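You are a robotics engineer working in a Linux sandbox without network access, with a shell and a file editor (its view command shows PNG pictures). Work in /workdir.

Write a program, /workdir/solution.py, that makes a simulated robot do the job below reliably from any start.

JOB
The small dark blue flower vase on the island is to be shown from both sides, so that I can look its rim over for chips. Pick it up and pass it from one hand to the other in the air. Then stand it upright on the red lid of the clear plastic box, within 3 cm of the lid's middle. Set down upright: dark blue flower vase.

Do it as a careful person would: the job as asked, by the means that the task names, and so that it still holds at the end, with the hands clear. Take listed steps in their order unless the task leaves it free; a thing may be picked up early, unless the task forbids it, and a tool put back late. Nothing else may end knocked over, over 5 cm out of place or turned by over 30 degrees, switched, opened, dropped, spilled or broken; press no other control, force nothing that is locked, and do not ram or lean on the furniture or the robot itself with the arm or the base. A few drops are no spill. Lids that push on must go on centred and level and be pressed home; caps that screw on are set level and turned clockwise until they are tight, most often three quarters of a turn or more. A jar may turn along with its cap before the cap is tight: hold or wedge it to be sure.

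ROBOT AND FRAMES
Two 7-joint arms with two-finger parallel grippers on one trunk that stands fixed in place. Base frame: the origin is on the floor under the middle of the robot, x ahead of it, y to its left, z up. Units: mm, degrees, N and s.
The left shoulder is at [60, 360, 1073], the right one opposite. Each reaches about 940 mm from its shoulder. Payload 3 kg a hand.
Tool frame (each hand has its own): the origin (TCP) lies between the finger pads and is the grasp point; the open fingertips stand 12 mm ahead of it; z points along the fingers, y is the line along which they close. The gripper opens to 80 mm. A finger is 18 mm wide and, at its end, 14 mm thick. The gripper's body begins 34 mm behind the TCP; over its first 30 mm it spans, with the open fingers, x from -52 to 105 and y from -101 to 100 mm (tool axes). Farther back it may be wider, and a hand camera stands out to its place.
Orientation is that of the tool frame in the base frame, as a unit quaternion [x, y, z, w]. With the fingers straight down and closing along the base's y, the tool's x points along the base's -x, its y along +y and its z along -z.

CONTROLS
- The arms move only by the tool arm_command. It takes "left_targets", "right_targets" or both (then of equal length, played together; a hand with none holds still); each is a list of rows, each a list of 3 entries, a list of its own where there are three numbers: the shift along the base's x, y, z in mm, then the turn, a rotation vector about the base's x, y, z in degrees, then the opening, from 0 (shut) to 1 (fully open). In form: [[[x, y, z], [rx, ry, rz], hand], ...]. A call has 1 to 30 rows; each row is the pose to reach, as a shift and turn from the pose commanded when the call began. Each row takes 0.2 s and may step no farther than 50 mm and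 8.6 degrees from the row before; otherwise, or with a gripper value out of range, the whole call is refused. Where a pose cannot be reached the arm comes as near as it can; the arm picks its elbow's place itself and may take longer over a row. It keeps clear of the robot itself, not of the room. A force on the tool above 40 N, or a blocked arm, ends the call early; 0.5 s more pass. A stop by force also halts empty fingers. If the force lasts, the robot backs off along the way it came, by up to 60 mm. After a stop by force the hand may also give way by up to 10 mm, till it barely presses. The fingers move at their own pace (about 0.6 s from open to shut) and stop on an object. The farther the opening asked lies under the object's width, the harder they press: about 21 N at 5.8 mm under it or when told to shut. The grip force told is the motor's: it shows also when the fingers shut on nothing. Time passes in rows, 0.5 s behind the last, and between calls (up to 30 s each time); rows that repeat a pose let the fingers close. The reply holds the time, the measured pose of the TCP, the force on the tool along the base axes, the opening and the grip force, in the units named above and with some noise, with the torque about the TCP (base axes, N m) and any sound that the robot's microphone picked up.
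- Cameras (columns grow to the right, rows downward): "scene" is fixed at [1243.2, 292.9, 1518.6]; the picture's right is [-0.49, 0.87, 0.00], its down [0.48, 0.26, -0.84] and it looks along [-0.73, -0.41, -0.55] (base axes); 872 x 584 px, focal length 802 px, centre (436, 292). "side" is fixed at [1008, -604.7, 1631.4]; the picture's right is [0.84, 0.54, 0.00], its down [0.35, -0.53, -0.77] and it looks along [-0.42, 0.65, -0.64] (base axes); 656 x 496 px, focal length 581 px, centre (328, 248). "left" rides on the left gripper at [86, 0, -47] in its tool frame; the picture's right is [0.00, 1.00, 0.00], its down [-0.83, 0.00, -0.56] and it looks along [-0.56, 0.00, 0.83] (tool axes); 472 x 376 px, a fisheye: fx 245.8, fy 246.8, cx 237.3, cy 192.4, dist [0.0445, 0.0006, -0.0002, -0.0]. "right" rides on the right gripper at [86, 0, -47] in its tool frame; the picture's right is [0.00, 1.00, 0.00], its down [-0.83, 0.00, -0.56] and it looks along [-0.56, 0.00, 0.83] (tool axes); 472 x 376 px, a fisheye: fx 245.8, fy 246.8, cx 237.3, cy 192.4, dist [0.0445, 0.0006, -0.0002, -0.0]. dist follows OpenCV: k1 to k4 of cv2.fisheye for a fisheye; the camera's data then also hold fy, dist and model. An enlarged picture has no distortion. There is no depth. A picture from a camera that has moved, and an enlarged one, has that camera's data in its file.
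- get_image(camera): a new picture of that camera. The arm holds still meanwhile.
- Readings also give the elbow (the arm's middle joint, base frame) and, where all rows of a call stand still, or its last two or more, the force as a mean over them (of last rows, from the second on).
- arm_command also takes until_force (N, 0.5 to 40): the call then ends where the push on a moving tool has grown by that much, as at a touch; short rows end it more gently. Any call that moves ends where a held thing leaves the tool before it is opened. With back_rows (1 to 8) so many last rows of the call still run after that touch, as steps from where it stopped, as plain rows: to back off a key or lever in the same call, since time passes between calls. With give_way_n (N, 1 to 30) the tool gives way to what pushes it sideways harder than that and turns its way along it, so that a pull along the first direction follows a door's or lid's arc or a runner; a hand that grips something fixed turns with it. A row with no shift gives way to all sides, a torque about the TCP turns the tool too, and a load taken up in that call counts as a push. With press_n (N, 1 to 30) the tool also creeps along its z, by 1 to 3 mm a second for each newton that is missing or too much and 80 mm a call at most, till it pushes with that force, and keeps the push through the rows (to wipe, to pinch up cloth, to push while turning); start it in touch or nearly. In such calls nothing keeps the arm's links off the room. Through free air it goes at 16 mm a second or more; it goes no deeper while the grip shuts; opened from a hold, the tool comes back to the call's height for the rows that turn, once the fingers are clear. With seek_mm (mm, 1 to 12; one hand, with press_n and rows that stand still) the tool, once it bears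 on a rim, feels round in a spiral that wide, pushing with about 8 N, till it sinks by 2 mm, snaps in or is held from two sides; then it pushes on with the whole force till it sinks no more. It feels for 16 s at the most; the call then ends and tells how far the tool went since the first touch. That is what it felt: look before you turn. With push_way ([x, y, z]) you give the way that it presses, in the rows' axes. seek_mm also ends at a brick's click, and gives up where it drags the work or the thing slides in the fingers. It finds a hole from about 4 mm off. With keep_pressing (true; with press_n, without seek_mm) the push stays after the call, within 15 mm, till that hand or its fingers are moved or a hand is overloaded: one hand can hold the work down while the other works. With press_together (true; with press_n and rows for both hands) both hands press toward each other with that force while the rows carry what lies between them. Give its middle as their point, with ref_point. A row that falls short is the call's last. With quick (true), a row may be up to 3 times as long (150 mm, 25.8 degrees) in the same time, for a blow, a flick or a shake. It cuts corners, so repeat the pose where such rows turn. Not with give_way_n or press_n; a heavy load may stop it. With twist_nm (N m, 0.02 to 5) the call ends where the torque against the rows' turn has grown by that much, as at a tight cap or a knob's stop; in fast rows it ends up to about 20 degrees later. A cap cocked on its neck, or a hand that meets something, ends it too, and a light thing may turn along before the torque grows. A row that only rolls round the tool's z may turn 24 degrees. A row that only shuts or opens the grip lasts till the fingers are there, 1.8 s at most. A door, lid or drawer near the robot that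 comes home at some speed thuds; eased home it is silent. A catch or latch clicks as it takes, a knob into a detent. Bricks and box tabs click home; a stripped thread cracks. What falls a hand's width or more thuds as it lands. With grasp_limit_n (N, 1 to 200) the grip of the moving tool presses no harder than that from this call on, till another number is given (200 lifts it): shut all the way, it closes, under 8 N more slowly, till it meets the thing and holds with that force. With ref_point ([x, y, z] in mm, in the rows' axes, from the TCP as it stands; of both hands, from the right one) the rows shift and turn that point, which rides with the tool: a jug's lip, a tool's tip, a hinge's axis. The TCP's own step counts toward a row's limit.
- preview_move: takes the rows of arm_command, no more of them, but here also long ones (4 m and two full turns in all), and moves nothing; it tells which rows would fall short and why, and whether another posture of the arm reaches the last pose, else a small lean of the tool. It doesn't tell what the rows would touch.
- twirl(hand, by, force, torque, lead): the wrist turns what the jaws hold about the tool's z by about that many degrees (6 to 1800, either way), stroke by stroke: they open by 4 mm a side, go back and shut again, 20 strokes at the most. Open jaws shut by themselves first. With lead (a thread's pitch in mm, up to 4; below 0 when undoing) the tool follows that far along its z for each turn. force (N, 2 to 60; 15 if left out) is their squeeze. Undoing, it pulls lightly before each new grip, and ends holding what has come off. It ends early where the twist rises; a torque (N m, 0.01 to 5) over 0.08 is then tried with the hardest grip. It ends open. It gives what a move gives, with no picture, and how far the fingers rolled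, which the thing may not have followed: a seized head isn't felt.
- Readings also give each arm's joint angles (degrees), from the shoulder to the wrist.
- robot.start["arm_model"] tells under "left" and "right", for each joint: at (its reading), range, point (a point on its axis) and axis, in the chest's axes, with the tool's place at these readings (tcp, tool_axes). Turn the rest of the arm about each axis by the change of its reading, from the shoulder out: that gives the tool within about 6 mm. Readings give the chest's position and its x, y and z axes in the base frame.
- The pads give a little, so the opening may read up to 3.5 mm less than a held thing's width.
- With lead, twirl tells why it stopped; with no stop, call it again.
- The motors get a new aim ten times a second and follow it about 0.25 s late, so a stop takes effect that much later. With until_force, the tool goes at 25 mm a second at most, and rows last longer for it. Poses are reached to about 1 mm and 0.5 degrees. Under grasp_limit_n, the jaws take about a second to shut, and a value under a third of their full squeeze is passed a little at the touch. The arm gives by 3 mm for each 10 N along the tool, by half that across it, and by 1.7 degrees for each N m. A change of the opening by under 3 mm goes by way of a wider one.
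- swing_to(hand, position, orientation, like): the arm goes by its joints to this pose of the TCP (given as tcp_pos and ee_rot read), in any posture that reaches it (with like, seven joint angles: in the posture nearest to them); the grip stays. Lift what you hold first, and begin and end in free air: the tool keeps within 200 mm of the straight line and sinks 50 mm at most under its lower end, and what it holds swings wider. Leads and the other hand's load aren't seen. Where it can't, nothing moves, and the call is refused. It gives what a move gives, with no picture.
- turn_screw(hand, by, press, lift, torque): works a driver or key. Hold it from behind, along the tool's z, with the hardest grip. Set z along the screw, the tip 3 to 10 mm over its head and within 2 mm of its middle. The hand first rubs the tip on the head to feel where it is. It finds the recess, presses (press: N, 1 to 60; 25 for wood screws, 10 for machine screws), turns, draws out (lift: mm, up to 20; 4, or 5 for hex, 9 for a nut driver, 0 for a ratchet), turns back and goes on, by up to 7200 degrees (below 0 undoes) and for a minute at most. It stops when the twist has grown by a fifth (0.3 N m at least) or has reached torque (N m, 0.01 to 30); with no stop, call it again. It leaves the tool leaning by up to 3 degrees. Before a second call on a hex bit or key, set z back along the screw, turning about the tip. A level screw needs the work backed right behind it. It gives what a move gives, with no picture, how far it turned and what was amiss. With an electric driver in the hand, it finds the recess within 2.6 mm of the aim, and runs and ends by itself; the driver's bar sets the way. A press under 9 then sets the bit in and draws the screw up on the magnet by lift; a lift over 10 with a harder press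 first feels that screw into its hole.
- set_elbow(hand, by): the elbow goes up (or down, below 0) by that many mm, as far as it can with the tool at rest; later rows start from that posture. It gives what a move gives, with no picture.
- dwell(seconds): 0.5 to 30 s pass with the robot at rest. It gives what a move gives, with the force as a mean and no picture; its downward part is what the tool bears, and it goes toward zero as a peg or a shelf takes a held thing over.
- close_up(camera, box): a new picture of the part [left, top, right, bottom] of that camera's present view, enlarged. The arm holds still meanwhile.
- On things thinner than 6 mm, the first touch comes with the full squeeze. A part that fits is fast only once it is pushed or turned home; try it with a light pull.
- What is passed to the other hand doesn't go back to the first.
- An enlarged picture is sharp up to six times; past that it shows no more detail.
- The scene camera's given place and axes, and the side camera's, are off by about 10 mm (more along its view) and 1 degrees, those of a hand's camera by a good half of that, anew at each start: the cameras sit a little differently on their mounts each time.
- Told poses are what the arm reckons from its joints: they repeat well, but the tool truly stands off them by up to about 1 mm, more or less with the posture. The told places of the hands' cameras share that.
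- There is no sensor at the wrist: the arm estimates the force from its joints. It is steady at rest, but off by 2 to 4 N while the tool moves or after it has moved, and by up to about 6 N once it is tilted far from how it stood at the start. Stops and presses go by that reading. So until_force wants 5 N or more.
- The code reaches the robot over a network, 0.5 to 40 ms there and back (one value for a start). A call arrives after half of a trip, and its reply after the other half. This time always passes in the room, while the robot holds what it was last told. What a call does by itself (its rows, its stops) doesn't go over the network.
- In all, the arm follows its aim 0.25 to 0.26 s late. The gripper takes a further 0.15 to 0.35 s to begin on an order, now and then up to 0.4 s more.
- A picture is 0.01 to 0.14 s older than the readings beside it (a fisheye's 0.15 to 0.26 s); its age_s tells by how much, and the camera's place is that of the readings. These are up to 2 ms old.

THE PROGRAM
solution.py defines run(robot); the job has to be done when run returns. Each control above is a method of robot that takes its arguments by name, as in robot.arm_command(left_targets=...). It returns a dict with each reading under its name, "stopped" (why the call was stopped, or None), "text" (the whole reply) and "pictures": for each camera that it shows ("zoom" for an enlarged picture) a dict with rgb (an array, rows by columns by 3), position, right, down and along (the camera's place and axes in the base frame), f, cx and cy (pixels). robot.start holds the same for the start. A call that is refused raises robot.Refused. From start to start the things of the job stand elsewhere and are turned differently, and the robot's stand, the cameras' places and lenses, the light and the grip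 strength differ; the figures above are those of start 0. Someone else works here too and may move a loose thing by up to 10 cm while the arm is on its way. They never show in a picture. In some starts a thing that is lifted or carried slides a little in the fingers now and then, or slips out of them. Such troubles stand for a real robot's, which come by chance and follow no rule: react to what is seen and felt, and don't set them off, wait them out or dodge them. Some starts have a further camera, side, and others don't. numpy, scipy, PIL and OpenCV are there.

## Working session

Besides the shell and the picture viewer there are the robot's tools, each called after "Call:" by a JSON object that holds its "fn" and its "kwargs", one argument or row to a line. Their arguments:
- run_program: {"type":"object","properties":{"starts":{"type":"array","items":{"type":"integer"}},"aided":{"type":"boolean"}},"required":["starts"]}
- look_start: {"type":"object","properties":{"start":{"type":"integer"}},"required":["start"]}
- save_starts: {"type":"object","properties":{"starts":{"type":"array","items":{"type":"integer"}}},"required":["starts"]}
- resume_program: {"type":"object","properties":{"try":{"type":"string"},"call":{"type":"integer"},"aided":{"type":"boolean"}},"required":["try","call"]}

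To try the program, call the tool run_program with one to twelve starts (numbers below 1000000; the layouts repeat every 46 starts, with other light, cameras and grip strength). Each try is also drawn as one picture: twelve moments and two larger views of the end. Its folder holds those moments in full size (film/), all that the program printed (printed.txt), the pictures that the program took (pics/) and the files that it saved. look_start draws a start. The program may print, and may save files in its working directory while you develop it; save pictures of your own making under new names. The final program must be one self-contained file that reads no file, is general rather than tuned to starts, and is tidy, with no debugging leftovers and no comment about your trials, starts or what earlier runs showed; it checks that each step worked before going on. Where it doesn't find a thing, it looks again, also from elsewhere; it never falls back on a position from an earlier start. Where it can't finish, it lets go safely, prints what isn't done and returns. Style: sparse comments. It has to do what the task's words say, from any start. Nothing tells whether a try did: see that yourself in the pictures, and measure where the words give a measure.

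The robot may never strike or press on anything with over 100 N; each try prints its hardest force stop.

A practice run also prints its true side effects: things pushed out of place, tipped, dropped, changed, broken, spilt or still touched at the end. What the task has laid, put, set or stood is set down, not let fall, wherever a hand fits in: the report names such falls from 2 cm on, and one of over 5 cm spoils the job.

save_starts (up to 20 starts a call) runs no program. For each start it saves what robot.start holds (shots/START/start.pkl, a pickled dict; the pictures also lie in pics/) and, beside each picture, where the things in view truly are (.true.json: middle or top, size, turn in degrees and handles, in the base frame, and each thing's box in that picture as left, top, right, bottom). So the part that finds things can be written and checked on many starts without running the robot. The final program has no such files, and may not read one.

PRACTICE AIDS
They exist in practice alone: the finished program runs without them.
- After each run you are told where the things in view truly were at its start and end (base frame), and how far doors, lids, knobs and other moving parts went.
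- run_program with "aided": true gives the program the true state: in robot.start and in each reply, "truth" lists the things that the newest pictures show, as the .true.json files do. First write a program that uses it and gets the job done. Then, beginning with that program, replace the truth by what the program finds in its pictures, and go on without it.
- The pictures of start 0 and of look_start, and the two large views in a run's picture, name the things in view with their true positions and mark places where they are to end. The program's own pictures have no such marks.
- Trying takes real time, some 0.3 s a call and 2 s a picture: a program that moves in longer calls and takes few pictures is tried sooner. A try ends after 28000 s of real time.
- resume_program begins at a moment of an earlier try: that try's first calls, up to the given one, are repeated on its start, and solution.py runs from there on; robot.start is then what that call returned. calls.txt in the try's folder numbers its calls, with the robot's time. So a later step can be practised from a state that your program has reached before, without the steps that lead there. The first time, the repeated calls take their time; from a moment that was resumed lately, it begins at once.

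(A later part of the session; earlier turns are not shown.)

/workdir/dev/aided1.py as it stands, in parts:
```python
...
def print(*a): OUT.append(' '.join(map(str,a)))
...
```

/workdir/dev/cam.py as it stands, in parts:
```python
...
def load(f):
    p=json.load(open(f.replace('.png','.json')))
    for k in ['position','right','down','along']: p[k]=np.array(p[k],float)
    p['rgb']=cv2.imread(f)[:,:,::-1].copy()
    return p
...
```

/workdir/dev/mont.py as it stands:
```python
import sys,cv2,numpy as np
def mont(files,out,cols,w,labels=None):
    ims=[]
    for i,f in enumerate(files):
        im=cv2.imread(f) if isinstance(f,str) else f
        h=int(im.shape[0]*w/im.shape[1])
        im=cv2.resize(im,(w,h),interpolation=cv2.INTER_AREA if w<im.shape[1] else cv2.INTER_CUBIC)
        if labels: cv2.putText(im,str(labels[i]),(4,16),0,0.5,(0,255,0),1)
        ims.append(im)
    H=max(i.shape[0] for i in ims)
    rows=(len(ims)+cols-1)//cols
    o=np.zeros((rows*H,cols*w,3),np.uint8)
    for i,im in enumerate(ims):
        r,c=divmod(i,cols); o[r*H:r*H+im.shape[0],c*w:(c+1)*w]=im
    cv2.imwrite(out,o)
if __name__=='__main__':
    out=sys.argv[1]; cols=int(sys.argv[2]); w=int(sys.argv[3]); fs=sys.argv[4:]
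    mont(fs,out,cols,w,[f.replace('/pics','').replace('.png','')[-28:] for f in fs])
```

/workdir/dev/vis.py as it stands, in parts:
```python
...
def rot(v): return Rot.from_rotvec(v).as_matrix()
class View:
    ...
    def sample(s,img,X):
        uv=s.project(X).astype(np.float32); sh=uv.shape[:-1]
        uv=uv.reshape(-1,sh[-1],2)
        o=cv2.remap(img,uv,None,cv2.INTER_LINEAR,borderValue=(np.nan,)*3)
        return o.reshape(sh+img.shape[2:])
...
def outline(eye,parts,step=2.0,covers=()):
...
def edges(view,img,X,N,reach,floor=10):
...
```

View /workdir/dev/m1.png

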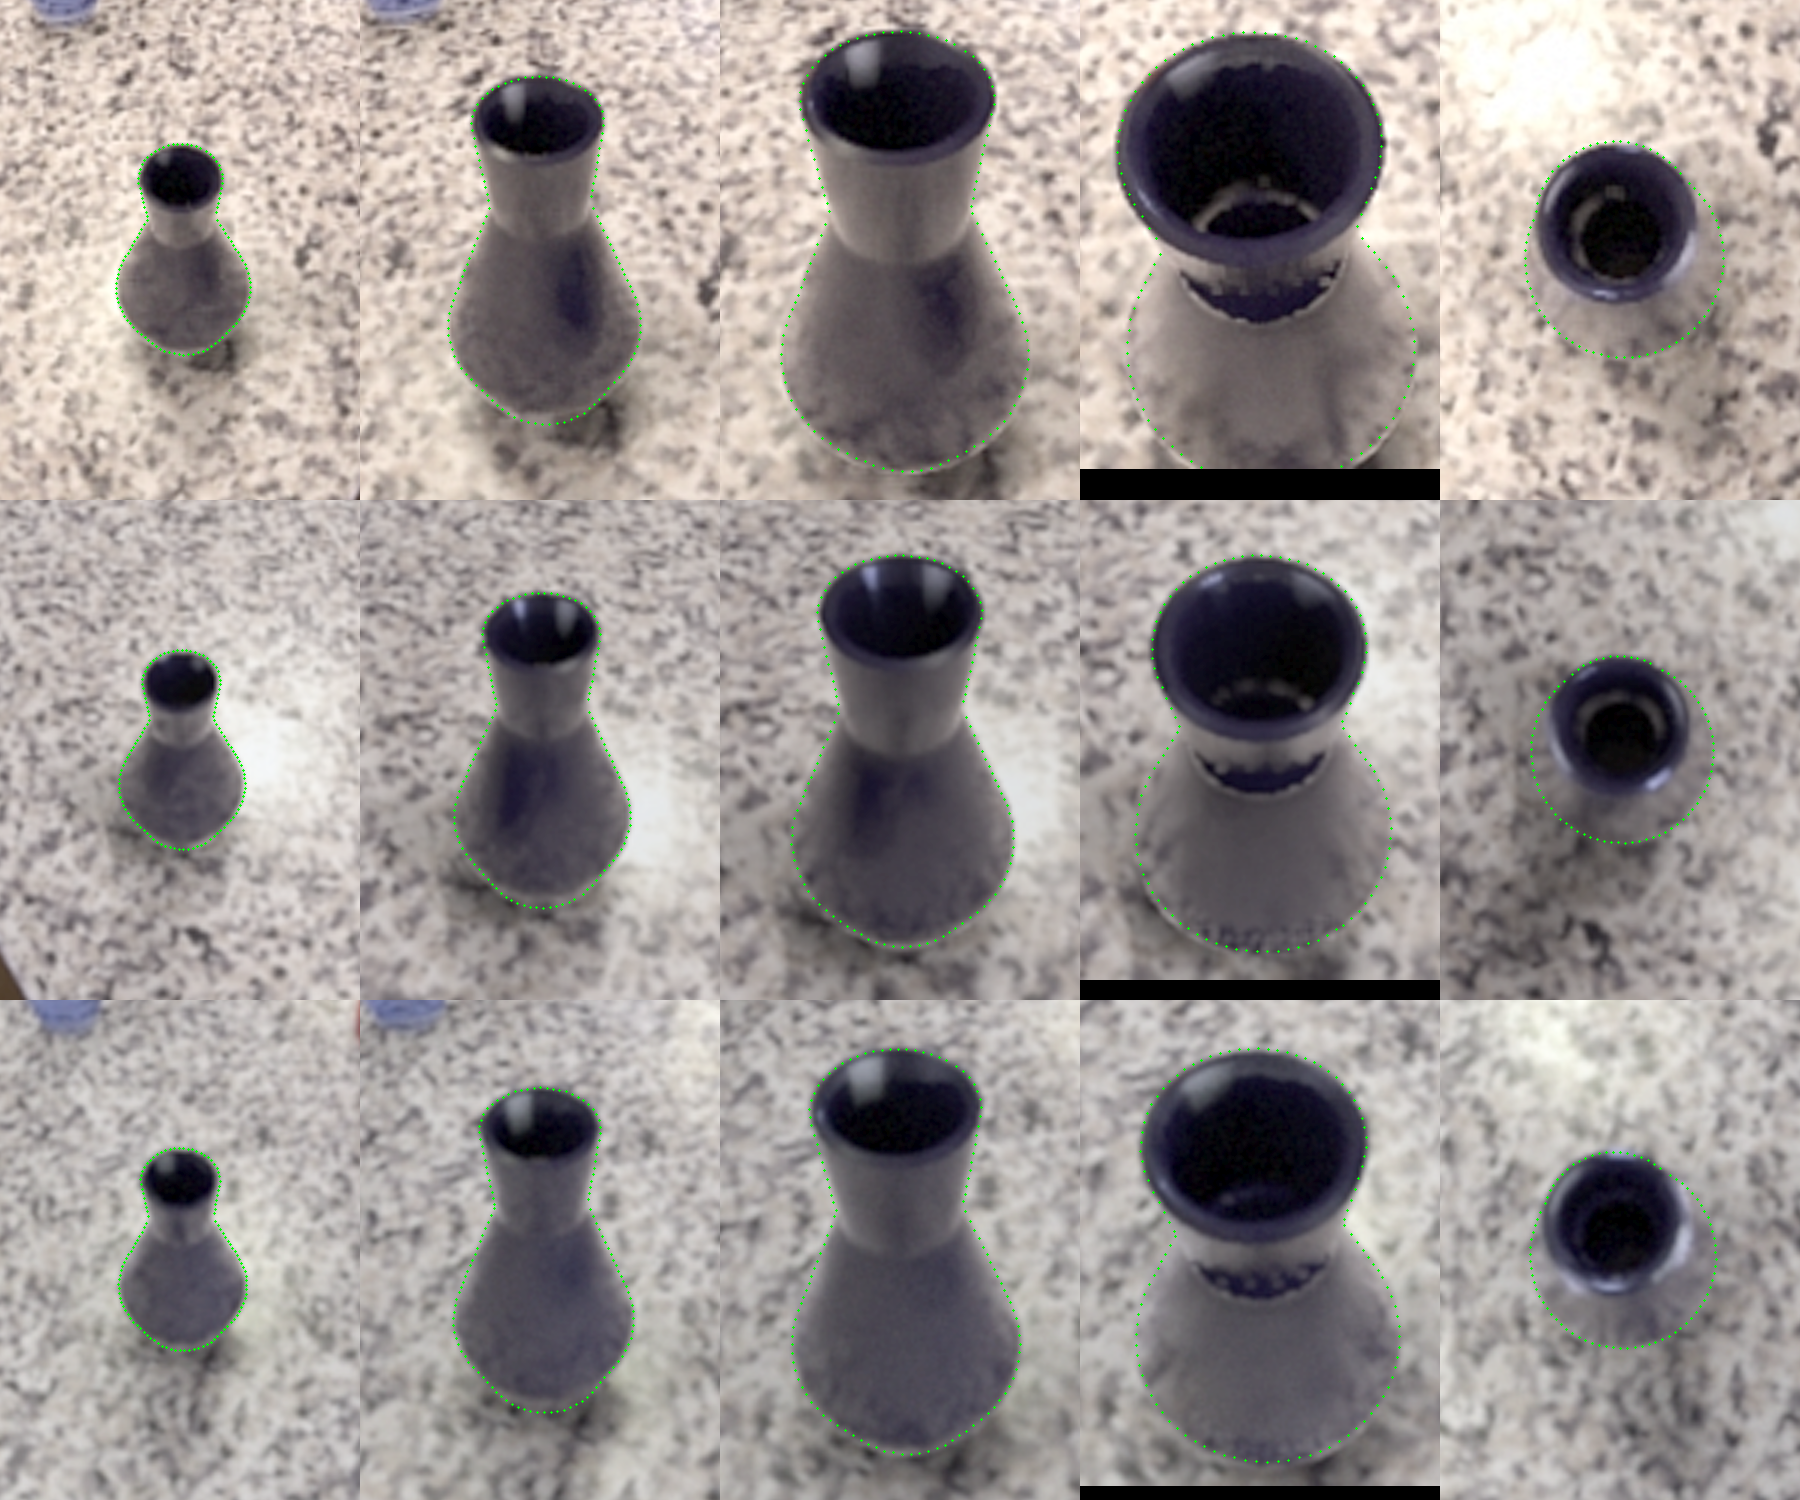

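```bash
cd /workdir; cat > dev/fing2.py <<'E'
import sys,pickle,glob; sys.path.insert(0,'dev')
from vis import *
M=pickle.load(open('dev/M0.pkl','rb'))
K=16
y,z=np.meshgrid(np.arange(20,76,1/K),np.arange(16,-40,-1/K))
ims={1:[],-1:[]}
for (f,h),m in M.items():
    log=pickle.load(open(f,'rb'))
    for tag,c,pic,st in log:
        if c==h and tag in('look','top'):
            v=View(pic,m); R=Rot.from_quat(st[h+'_ee_rot']).as_matrix(); t=np.array(st[h+'_tcp_pos'])
            for sg in (1,-1):
                im=v.sample(v.rgb,np.stack([9+0*y,sg*y,z],-1)@R.T+t)
                ims[sg].append((im/np.nanpercentile(im,80)*200).astype(np.float16))
o=[]
for sg in (-1,1):
    a=np.nan_to_num(np.nanmedian(np.array(ims[sg]),0).astype(np.float32))
    im=np.clip(a[:,:,::-1],0,255).astype(np.uint8).copy()
    for a in range(20,76,5):
        for b in range(15,-40,-5):
            cv2.circle(im,((a-20)*K,(16-b)*K),2,(0,0,255) if (a==40 or b==0) else (0,255,0),-1)
    o.append(im)
cv2.imwrite('dev/m1.png',np.hstack(o))
E
python3 dev/fing2.py 2>&1 | tail -3
```

```text
(no output)
```

View /workdir/dev/m1.png

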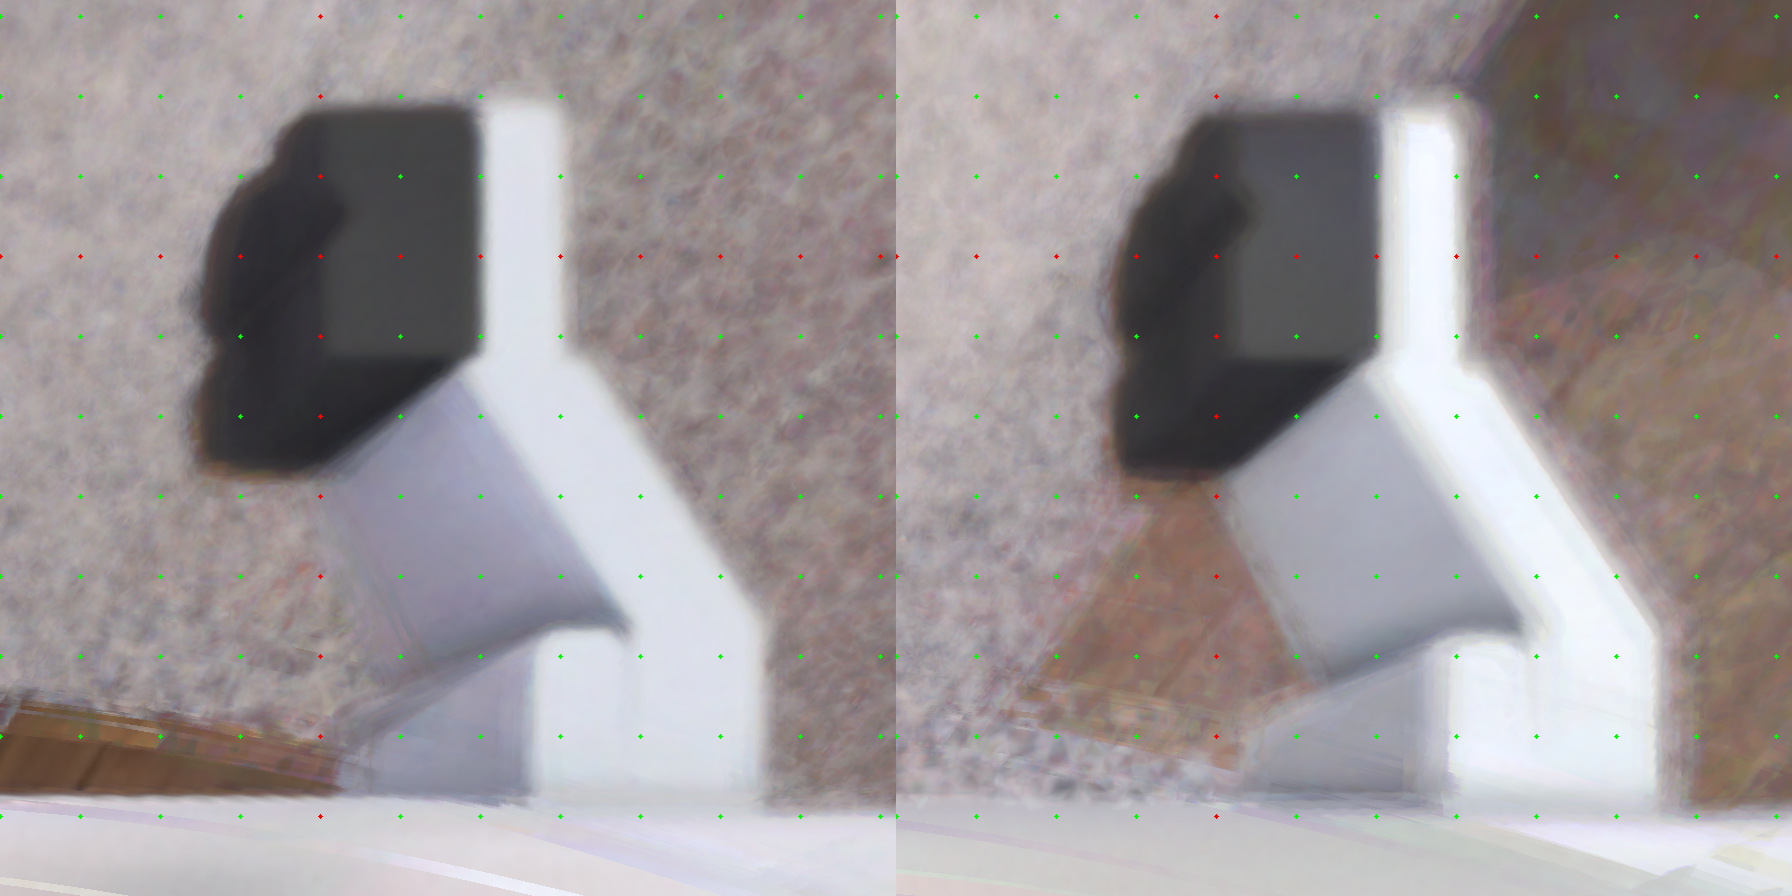

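```bash
cd /workdir; cat >> dev/vis.py <<'E'
from scipy.optimize import least_squares
def _ray(s,uv):
    m=(uv-s.c)/s.f; r=np.linalg.norm(m,axis=-1)+1e-9; a=np.arctan(r) if s.dist is None else r
    return m
def pads(width):
    a=np.linspace(0,np.pi,9)
    side=np.vstack([np.stack([9*np.cos(a),2.8+9*np.sin(a)],1),[[-9,-6.4],[9,-6.4]]])
    return [np.vstack([np.insert(side,1,s*(width/2+t),1) for t in (0.3,10.2)]) for s in (1,-1)]
def plan(z,x0,x1,y0,y1,cell):
    x,y=np.meshgrid(np.arange(x0,x1,cell),np.arange(y0,y1,cell),indexing='ij')
    return np.stack([x,y,z+0*x],-1)
def grain(view,grid):
    g=np.log(np.nan_to_num(view.sample(view.rgb,grid).mean(-1))+10)
    return cv2.GaussianBlur(g,(0,0),0.8)-cv2.GaussianBlur(g,(0,0),5)
def parallax(pics,z0):
    a,b=[View(p) for p in pics]
    c=(a.pos+b.pos)/2
    grid=plan(z0,c[0]-100,c[0]+600,c[1]-400,c[1]+400,2.)
    A,B=grain(a,grid),grain(b,grid)
    P,Q=[],[]
    for i in range(20,A.shape[0]-20,12):
        for j in range(36,A.shape[1]-36,12):
            m=cv2.matchTemplate(B[i-16:i+17,j-32:j+33],A[i-12:i+13,j-12:j+13],cv2.TM_CCOEFF_NORMED)
            k,l=np.unravel_index(m.argmax(),m.shape)
            if m[k,l]>0.7 and 0<k<8 and 0<l<40:
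                d=[k-4+peak(*m[k-1:k+2,l]),l-20+peak(*m[k,l-1:l+2]),0]
                P.append(grid[i,j]); Q.append(grid[i,j]+2*np.array(d))
    P,Q=np.array(P),np.array(Q)
    d=(Q-P)[:,1]; mode=d[np.argmax((abs(d[:,None]-d)<2).sum(1))]
    k=abs(d-mode)<4
    rays=[(P[k]-a.pos)@a.R,(Q[k]-b.pos)@b.R]
    def miss(x):
        hit=[]
        for v,r in zip((a,b),rays):
            r=r@(v.R@rot(x[:3])).T; hit.append(v.pos+r*(x[3]-v.pos[2])/r[:,2:])
        return np.r_[(hit[0]-hit[1])[:,:2].ravel()/0.3,x[:3]/0.01]
    r=least_squares(miss,[0,0,0,z0],loss='cauchy',x_scale=[.01,.01,.01,5])
    return r.x[:3],r.x[3],k.sum(),np.median(abs(r.fun))*.3
def peak(a,b,c): return np.clip((a-c)/np.minimum(2*(a+c-2*b),-1e-6),-1,1)
def padfit(shots,turn):
    m=np.r_[0,0,0,turn]
    def pts(v,t,R,w): return [np.vstack(x) for x in zip(*[outline(v.pos,[p@R.T+t],1.5) for p in pads(w)])]
    g=np.arange(-12,12.1,1.5)
    offs=np.stack(np.meshgrid(g,g,np.arange(-24,24.1,2)),-1).reshape(-1,3)
    sc=0
    for pic,t,R,w in shots:
        v=View(pic,m); X,N=pts(v,t,R,w); X,N=X[::2],N[::2]
        img=cv2.GaussianBlur(np.log(v.rgb.max(-1)+10),(0,0),1.5)
        Y=X-(offs@v.R.T)[:,None]
        sc=sc+np.clip(np.nan_to_num(v.sample(img,Y+1.2*N)-v.sample(img,Y-1.2*N)),-.3,.6).mean(1)/len(shots)
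    m[:3]=offs[sc.argmax()]
    for reach in [2,1.5,1,1]:
        A,b,G=[],[],[]
        for pic,t,R,w in shots:
            v=View(pic,m); X,N=pts(v,t,R,w)
            s,g,ok,px=edges(v,v.rgb.max(-1),X,N,reach)
            w=np.minimum(g/0.3,1)/np.sqrt(1+(s/(reach/3))**2)
            A.append(-(N@v.R)*w[:,None]); b.append(s*w); G.append((g>0.15)&(abs(s)<0.8))
        m[:3]+=np.linalg.lstsq(np.vstack(A),np.concatenate(b),rcond=None)[0]
    return m,sc.max(),np.concatenate(G).mean()
E
cat > dev/cal1.py <<'E'
import sys,pickle,glob,time; sys.path.insert(0,'dev')
from vis import *
from mont import mont
M=pickle.load(open('dev/M0.pkl','rb')); M1={}
out=[]
for f in sorted(glob.glob('runs/009_*/log.pkl')):
    log=pickle.load(open(f,'rb'))
    for h in ['left','right']:
        L=[(pic,np.array(st[h+'_tcp_pos']),Rot.from_quat(st[h+'_ee_rot']).as_matrix(),st[h+'_grip_width']) for tag,c,pic,st in log if c==h and tag in('start','shift')]
        t0=time.time()
        turn,z,n,res=parallax([l[0] for l in L],900.)
        m,sc,q=padfit(L,turn); M1[f,h]=m
        z+=(View(L[0][0],m).pos-L[0][0]['position'])[2]
        e=m-M.get((f,h),m*np.nan)
        print(f[9:16],h,'z %.1f n %d res %.2f'%(z,n,res),m[:3].round(1),np.degrees(m[3:]).round(2),'sc %.2f q %.2f'%(sc,q),'diff',e[:3].round(1),np.degrees(e[3:]).round(2),'%.1fs'%(time.time()-t0))
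        grid=plan(z,450,1150,-500,600,2.)
        A,B=[grain(View(l[0],m),grid) for l in L]
        bl=lambda x:cv2.GaussianBlur(x,(0,0),5)
        ncc=bl(A*B)/np.sqrt(bl(A*A)*bl(B*B)+1e-9)
        out.append(cv2.cvtColor((np.clip(ncc,0,1)*255).astype(np.uint8),cv2.COLOR_GRAY2BGR))
pickle.dump(M1,open('dev/M1.pkl','wb'))
mont(out,'dev/m1.png',6,320)
E
python3 dev/cal1.py
```

```text
start11 left z 915.0 n 319 res 0.12 [ 3.9 -2.8 13.3] [-0.05 -0.16 -0.35] sc 0.51 q 0.77 diff [-1.4  1.  -0.5] [ 0.31 -0.12 -0.25] 1.0s
start11 right z 916.2 n 331 res 0.13 [ 1.6 -7.1 -8.7] [ 0.02  0.39 -0.1 ] sc 0.44 q 0.70 diff [ 0.3  0.3 -1.2] [0.12 0.15 0.07] 0.5s
start12 left z 915.6 n 268 res 0.14 [ 4.5 -4.6 -2.6] [-0.14  0.32 -0.25] sc 0.55 q 0.87 diff [-0.1  0.1 -0.5] [ 0.04 -0.05 -0.2 ] 0.5s
start12 right z 914.4 n 289 res 0.22 [-5.9  4.6 -0.9] [ 0.11 -0.48 -0.92] sc 0.56 q 0.87 diff [nan nan nan] [nan nan nan] 1.1s
start17 left z 915.1 n 414 res 0.12 [ 4.7 -5.1  5.2] [ 0.39  0.04 -0.6 ] sc 0.54 q 0.89 diff [ 1.2  1.  -0.1] [ 0.44 -0.05 -0.34] 1.0s
start17 right z 917.0 n 370 res 0.11 [  3.4   7.2 -10.4] [0.66 0.36 0.01] sc 0.48 q 0.76 diff [-0.7  1.8 -1.4] [ 0.33 -0.06 -0.1 ] 1.2s
start18 left z 912.9 n 343 res 0.14 [-1.4  7.   9.1] [-0.31 -0.25  0.17] sc 0.55 q 0.91 diff [1.6 1.7 0.5] [ 0.11 -0.2   0.05] 1.2s
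start18 right z 916.0 n 257 res 0.16 [ 2.6 -4.9  4.5] [ 0.33 -0.25  0.26] sc 0.37 q 0.63 diff [-0.4  2.  -0.5] [ 0.31 -0.28  0.23] 1.3s
start2/ left z 914.5 n 300 res 0.11 [ 1.7 -0.4 -0.9] [0.3  0.52 0.12] sc 0.55 q 0.82 diff [-3.  -0.4 -1.2] [ 0.33  0.38 -0.09] 0.9s
start2/ right z 913.0 n 216 res 0.26 [  2.5   4.8 -16.1] [ 0.16 -0.48  0.16] sc 0.36 q 0.63 diff [nan nan nan] [nan nan nan] 0.6s
start24 left z 915.8 n 380 res 0.09 [ 0.1 -4.4 -5.8] [ 0.19 -0.24  0.15] sc 0.51 q 0.81 diff [ 1.8  0.6 -0.4] [ 0.25 -0.42  0.14] 0.6s
start24 right z 917.2 n 290 res 0.16 [ 5.7 -0.8 -0.6] [ 0.71 -0.01  0.12] sc 0.43 q 0.69 diff [ 0.2  2.9 -0.7] [ 0.61 -0.18 -0.05] 0.6s
start26 left z 911.6 n 322 res 0.24 [-4.9  1.9  0.3] [0.88 0.07 0.45] sc 0.48 q 0.83 diff [-1.3  3.1 -1.2] [0.77 0.07 0.15] 0.6s
start26 right z 915.5 n 359 res 0.15 [ 1.3  2.9 11.3] [ 0.46 -0.   -0.05] sc 0.46 q 0.75 diff [ 0.1  0.6 -0.1] [ 0.25 -0.17 -0.  ] 0.7s
start28 left z 915.5 n 356 res 0.09 [ 6.6 -3.   0.8] [ 0.28 -0.25  0.22] sc 0.50 q 0.78 diff [ 1.6 -0.9 -0.3] [ 0.38 -0.18  0.12] 0.9s
start28 right z 915.2 n 334 res 0.10 [  4.3   4.2 -14. ] [-0.5   0.16 -0.29] sc 0.40 q 0.65 diff [-0.3  2.1 -1.3] [-0.08 -0.12 -0.14] 0.8s
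start29 left z 913.4 n 325 res 0.12 [ 4.2 -2.1 -0.8] [ 0.64  0.41 -0.33] sc 0.50 q 0.79 diff [0.9 2.3 0. ] [ 0.52 -0.03 -0.11] 0.7s
start29 right z 914.8 n 372 res 0.16 [-5.3 -3.2 -6.6] [-0.24  0.21 -0.11] sc 0.48 q 0.78 diff [-1.   2.4  0.7] [-0.01  0.01 -0.06] 0.7s
start4/ left z 915.1 n 267 res 0.11 [2.8 2.5 5. ] [0.01 0.8  0.19] sc 0.56 q 0.87 diff [-1.   1.4 -0.8] [ 0.28 -0.17  0.39] 0.7s
start4/ right z 914.8 n 281 res 0.18 [ -5.4   0.3 -10.4] [ 0.02  0.26 -0.02] sc 0.40 q 0.68 diff [ 1.   0.2 -2.2] [0.46 0.01 0.07] 1.3s
start6/ left z 915.1 n 315 res 0.14 [0.5 2.9 8.1] [-0.25 -0.08  0.1 ] sc 0.50 q 0.78 diff [-0.2  2.  -0.3] [0.18 0.03 0.  ] 1.1s
start6/ right z 917.5 n 352 res 0.15 [ 1.5 -1.3 -1. ] [-0.15 -0.37 -0.1 ] sc 0.51 q 0.75 diff [nan nan nan] [nan nan nan] 1.0s
start8/ left z 912.9 n 324 res 0.12 [-1.4 -0.5 -4.3] [ 0.18 -0.34 -0.19] sc 0.56 q 0.80 diff [ 1.7  1.1 -0.1] [ 0.26 -0.25 -0.12] 1.0s
start8/ right z 916.2 n 261 res 0.12 [-1.8  8.4 18.4] [0.2  0.12 0.42] sc 0.50 q 0.72 diff [nan nan nan] [nan nan nan] 1.0s
```

View /workdir/dev/m1.png

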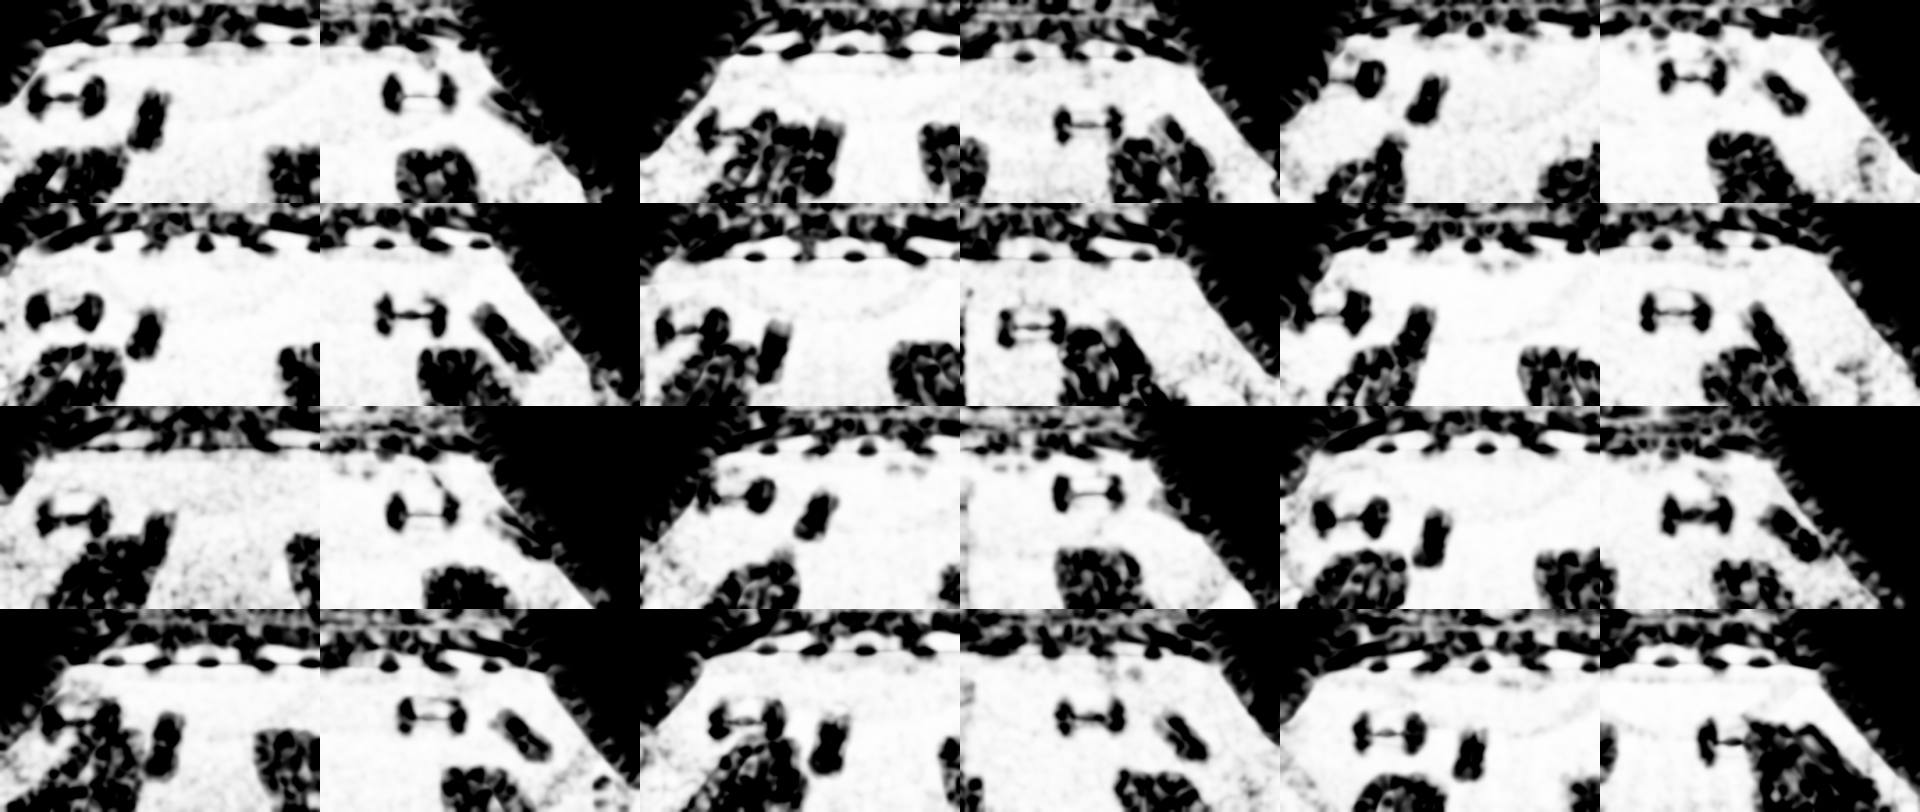

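```bash
cd /workdir; ls; ls dev; cat dev/vis.py
```

```text
dev
pics
runs
shots
solution.py
start0
M0.pkl
M1.pkl
aided1.py
base.py
cal0.py
cal1.py
cam.py
fing.py
fing2.py
kin.py
m1.png
m2.png
mont.py
prof.py
summ.py
vis.py
import cv2, numpy as np
from scipy.spatial.transform import Rotation as Rot
UP=np.array([0,0,1.])
def unit(v): return v/np.linalg.norm(v,axis=-1,keepdims=True)
def rot(v): return Rot.from_rotvec(v).as_matrix()
class View:
    def __init__(s,pic,mount=np.zeros(6)):
        s.pic=pic
        axes=np.stack([pic['right'],pic['down'],pic['along']],1)
        s.pos=pic['position']+axes@mount[:3]; s.R=axes@rot(mount[3:])
        s.rgb=pic['rgb'].astype(np.float32)
        s.f=np.array([pic['f'],pic.get('fy',pic['f'])]); s.c=np.array([pic['cx'],pic['cy']])
        s.dist=pic['dist'] if pic.get('model')=='fisheye' else None
    def project(s,X):
        d=(X-s.pos)@s.R
        r=np.hypot(d[...,0],d[...,1])+1e-9; a=np.arctan2(r,d[...,2])
        if s.dist is None: a=np.tan(np.minimum(a,1.5))
        else: a=a*np.polyval([*s.dist[::-1],1],a*a)
        return s.c+s.f*d[...,:2]*(a/r)[...,None]+OFF
    def sample(s,img,X):
        uv=s.project(X).astype(np.float32); sh=uv.shape[:-1]
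        uv=uv.reshape(-1,sh[-1],2)
        o=cv2.remap(img,uv,None,cv2.INTER_LINEAR,borderValue=(np.nan,)*3)
        return o.reshape(sh+img.shape[2:])
OFF=0
def ring(r,z,n=40):
    a=np.arange(n)*2*np.pi/n
    return np.stack([r*np.cos(a),r*np.sin(a),z+0*a],1)
def vase_parts(prof):
    k=int(np.argmin([r for z,r in prof]))
    return [np.vstack([ring(r,z) for z,r in p]) for p in (prof[:k+1],prof[k:])]
def hull(flat):
    return cv2.convexHull(flat.astype(np.float32),returnPoints=False).ravel()
def within(flat,poly,margin):
    e=unit(np.roll(poly,-1,0)-poly); d=flat[:,None]-poly
    return (e[:,0]*d[...,1]-e[:,1]*d[...,0]).min(1)>-margin
def outline(eye,parts,step=2.0,covers=()):
    c=np.vstack(parts).mean(0)-eye; far=np.linalg.norm(c); w=c/far
    u=unit(np.cross(w,np.eye(3)[np.argmin(abs(w))])); B=np.stack([u,np.cross(w,u),w],1)
    def flat(X):
        d=(X-eye)@B; return d[:,:2]*far/np.maximum(d[:,2:],1)
    hs=[p[hull(flat(p))] for p in parts]
    P,N=[],[]
    for i,h in enumerate(hs):
        h2=np.vstack([h,h[:1]]); L=np.r_[0,np.cumsum(np.linalg.norm(np.diff(flat(h2),axis=0),axis=1))]
        t=np.arange(step/2,L[-1],step); k=np.searchsorted(L,t)-1
        X=h2[k]+(h2[k+1]-h2[k])*((t-L[k])/(L[k+1]-L[k]))[:,None]
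        n=unit(np.cross(h2[k+1]-h2[k],X-eye))
        keep=np.ones(len(X),bool)
        for o in hs[:i]+hs[i+1:]: keep&=~within(flat(X),flat(o),0.2)
        for o in covers: keep&=~within(flat(X),flat(o)[hull(flat(o))],3)
        P.append(X[keep]); N.append(n[keep])
    return np.vstack(P),np.vstack(N)
def edges(view,img,X,N,reach,floor=10):
    px=np.linalg.norm(X.mean(0)-view.pos)/view.f[0]
    step=max(reach/12,px/2); k=max(2,int(round(max(2*px,reach/2,1.5)/step))); n=int(np.ceil(reach/step))
    s=np.arange(-n-k,n+k+1)*step
    prof=view.sample(img,X[:,None]+s[None,:,None]*N[:,None])
    ok=np.isfinite(prof).all(1); prof=np.nan_to_num(prof)
    w=np.exp(-0.5*(np.arange(1,k+1)/(0.6*k))**2); w/=w.sum()
    win=np.lib.stride_tricks.sliding_window_view(prof,2*k+1,1)
    out,inn=win[...,k+1:]@w,win[...,:k]@w[::-1]
    g=(out-inn)/(out+inn+floor).mean(1,keepdims=True)
    s=s[k:-k]
    score=np.maximum(g,0)*np.exp(-0.5*(s/reach)**2)
    j=np.clip(score.argmax(1),1,2*n-1); i=np.arange(len(X))
    a,b,c=g[i,j-1],g[i,j],g[i,j+1]
    sub=np.clip((a-c)/np.minimum(2*(a+c-2*b),-1e-6),-1,1)
    return s[j]+sub*step,np.maximum(b,0)*ok,ok,px
from scipy.optimize import least_squares
def _ray(s,uv):
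    m=(uv-s.c)/s.f; r=np.linalg.norm(m,axis=-1)+1e-9; a=np.arctan(r) if s.dist is None else r
    return m
def pads(width):
    a=np.linspace(0,np.pi,9)
    side=np.vstack([np.stack([9*np.cos(a),2.8+9*np.sin(a)],1),[[-9,-6.4],[9,-6.4]]])
    return [np.vstack([np.insert(side,1,s*(width/2+t),1) for t in (0.3,10.2)]) for s in (1,-1)]
def plan(z,x0,x1,y0,y1,cell):
    x,y=np.meshgrid(np.arange(x0,x1,cell),np.arange(y0,y1,cell),indexing='ij')
    return np.stack([x,y,z+0*x],-1)
def grain(view,grid):
    g=np.log(np.nan_to_num(view.sample(view.rgb,grid).mean(-1))+10)
    return cv2.GaussianBlur(g,(0,0),0.8)-cv2.GaussianBlur(g,(0,0),5)
def parallax(pics,z0):
    a,b=[View(p) for p in pics]
    c=(a.pos+b.pos)/2
    grid=plan(z0,c[0]-100,c[0]+600,c[1]-400,c[1]+400,2.)
    A,B=grain(a,grid),grain(b,grid)
    P,Q=[],[]
    for i in range(20,A.shape[0]-20,12):
        for j in range(36,A.shape[1]-36,12):
            m=cv2.matchTemplate(B[i-16:i+17,j-32:j+33],A[i-12:i+13,j-12:j+13],cv2.TM_CCOEFF_NORMED)
            k,l=np.unravel_index(m.argmax(),m.shape)
            if m[k,l]>0.7 and 0<k<8 and 0<l<40:
                d=[k-4+peak(*m[k-1:k+2,l]),l-20+peak(*m[k,l-1:l+2]),0]
                P.append(grid[i,j]); Q.append(grid[i,j]+2*np.array(d))
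    P,Q=np.array(P),np.array(Q)
    d=(Q-P)[:,1]; mode=d[np.argmax((abs(d[:,None]-d)<2).sum(1))]
    k=abs(d-mode)<4
    rays=[(P[k]-a.pos)@a.R,(Q[k]-b.pos)@b.R]
    def miss(x):
        hit=[]
        for v,r in zip((a,b),rays):
            r=r@(v.R@rot(x[:3])).T; hit.append(v.pos+r*(x[3]-v.pos[2])/r[:,2:])
        return np.r_[(hit[0]-hit[1])[:,:2].ravel()/0.3,x[:3]/0.01]
    r=least_squares(miss,[0,0,0,z0],loss='cauchy',x_scale=[.01,.01,.01,5])
    return r.x[:3],r.x[3],k.sum(),np.median(abs(r.fun))*.3
def peak(a,b,c): return np.clip((a-c)/np.minimum(2*(a+c-2*b),-1e-6),-1,1)
def padfit(shots,turn):
    m=np.r_[0,0,0,turn]
    def pts(v,t,R,w): return [np.vstack(x) for x in zip(*[outline(v.pos,[p@R.T+t],1.5) for p in pads(w)])]
    g=np.arange(-12,12.1,1.5)
    offs=np.stack(np.meshgrid(g,g,np.arange(-24,24.1,2)),-1).reshape(-1,3)
    sc=0
    for pic,t,R,w in shots:
        v=View(pic,m); X,N=pts(v,t,R,w); X,N=X[::2],N[::2]
        img=cv2.GaussianBlur(np.log(v.rgb.max(-1)+10),(0,0),1.5)
        Y=X-(offs@v.R.T)[:,None]
        sc=sc+np.clip(np.nan_to_num(v.sample(img,Y+1.2*N)-v.sample(img,Y-1.2*N)),-.3,.6).mean(1)/len(shots)
    m[:3]=offs[sc.argmax()]
    for reach in [2,1.5,1,1]:
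        A,b,G=[],[],[]
        for pic,t,R,w in shots:
            v=View(pic,m); X,N=pts(v,t,R,w)
            s,g,ok,px=edges(v,v.rgb.max(-1),X,N,reach)
            w=np.minimum(g/0.3,1)/np.sqrt(1+(s/(reach/3))**2)
            A.append(-(N@v.R)*w[:,None]); b.append(s*w); G.append((g>0.15)&(abs(s)<0.8))
        m[:3]+=np.linalg.lstsq(np.vstack(A),np.concatenate(b),rcond=None)[0]
    return m,sc.max(),np.concatenate(G).mean()
```

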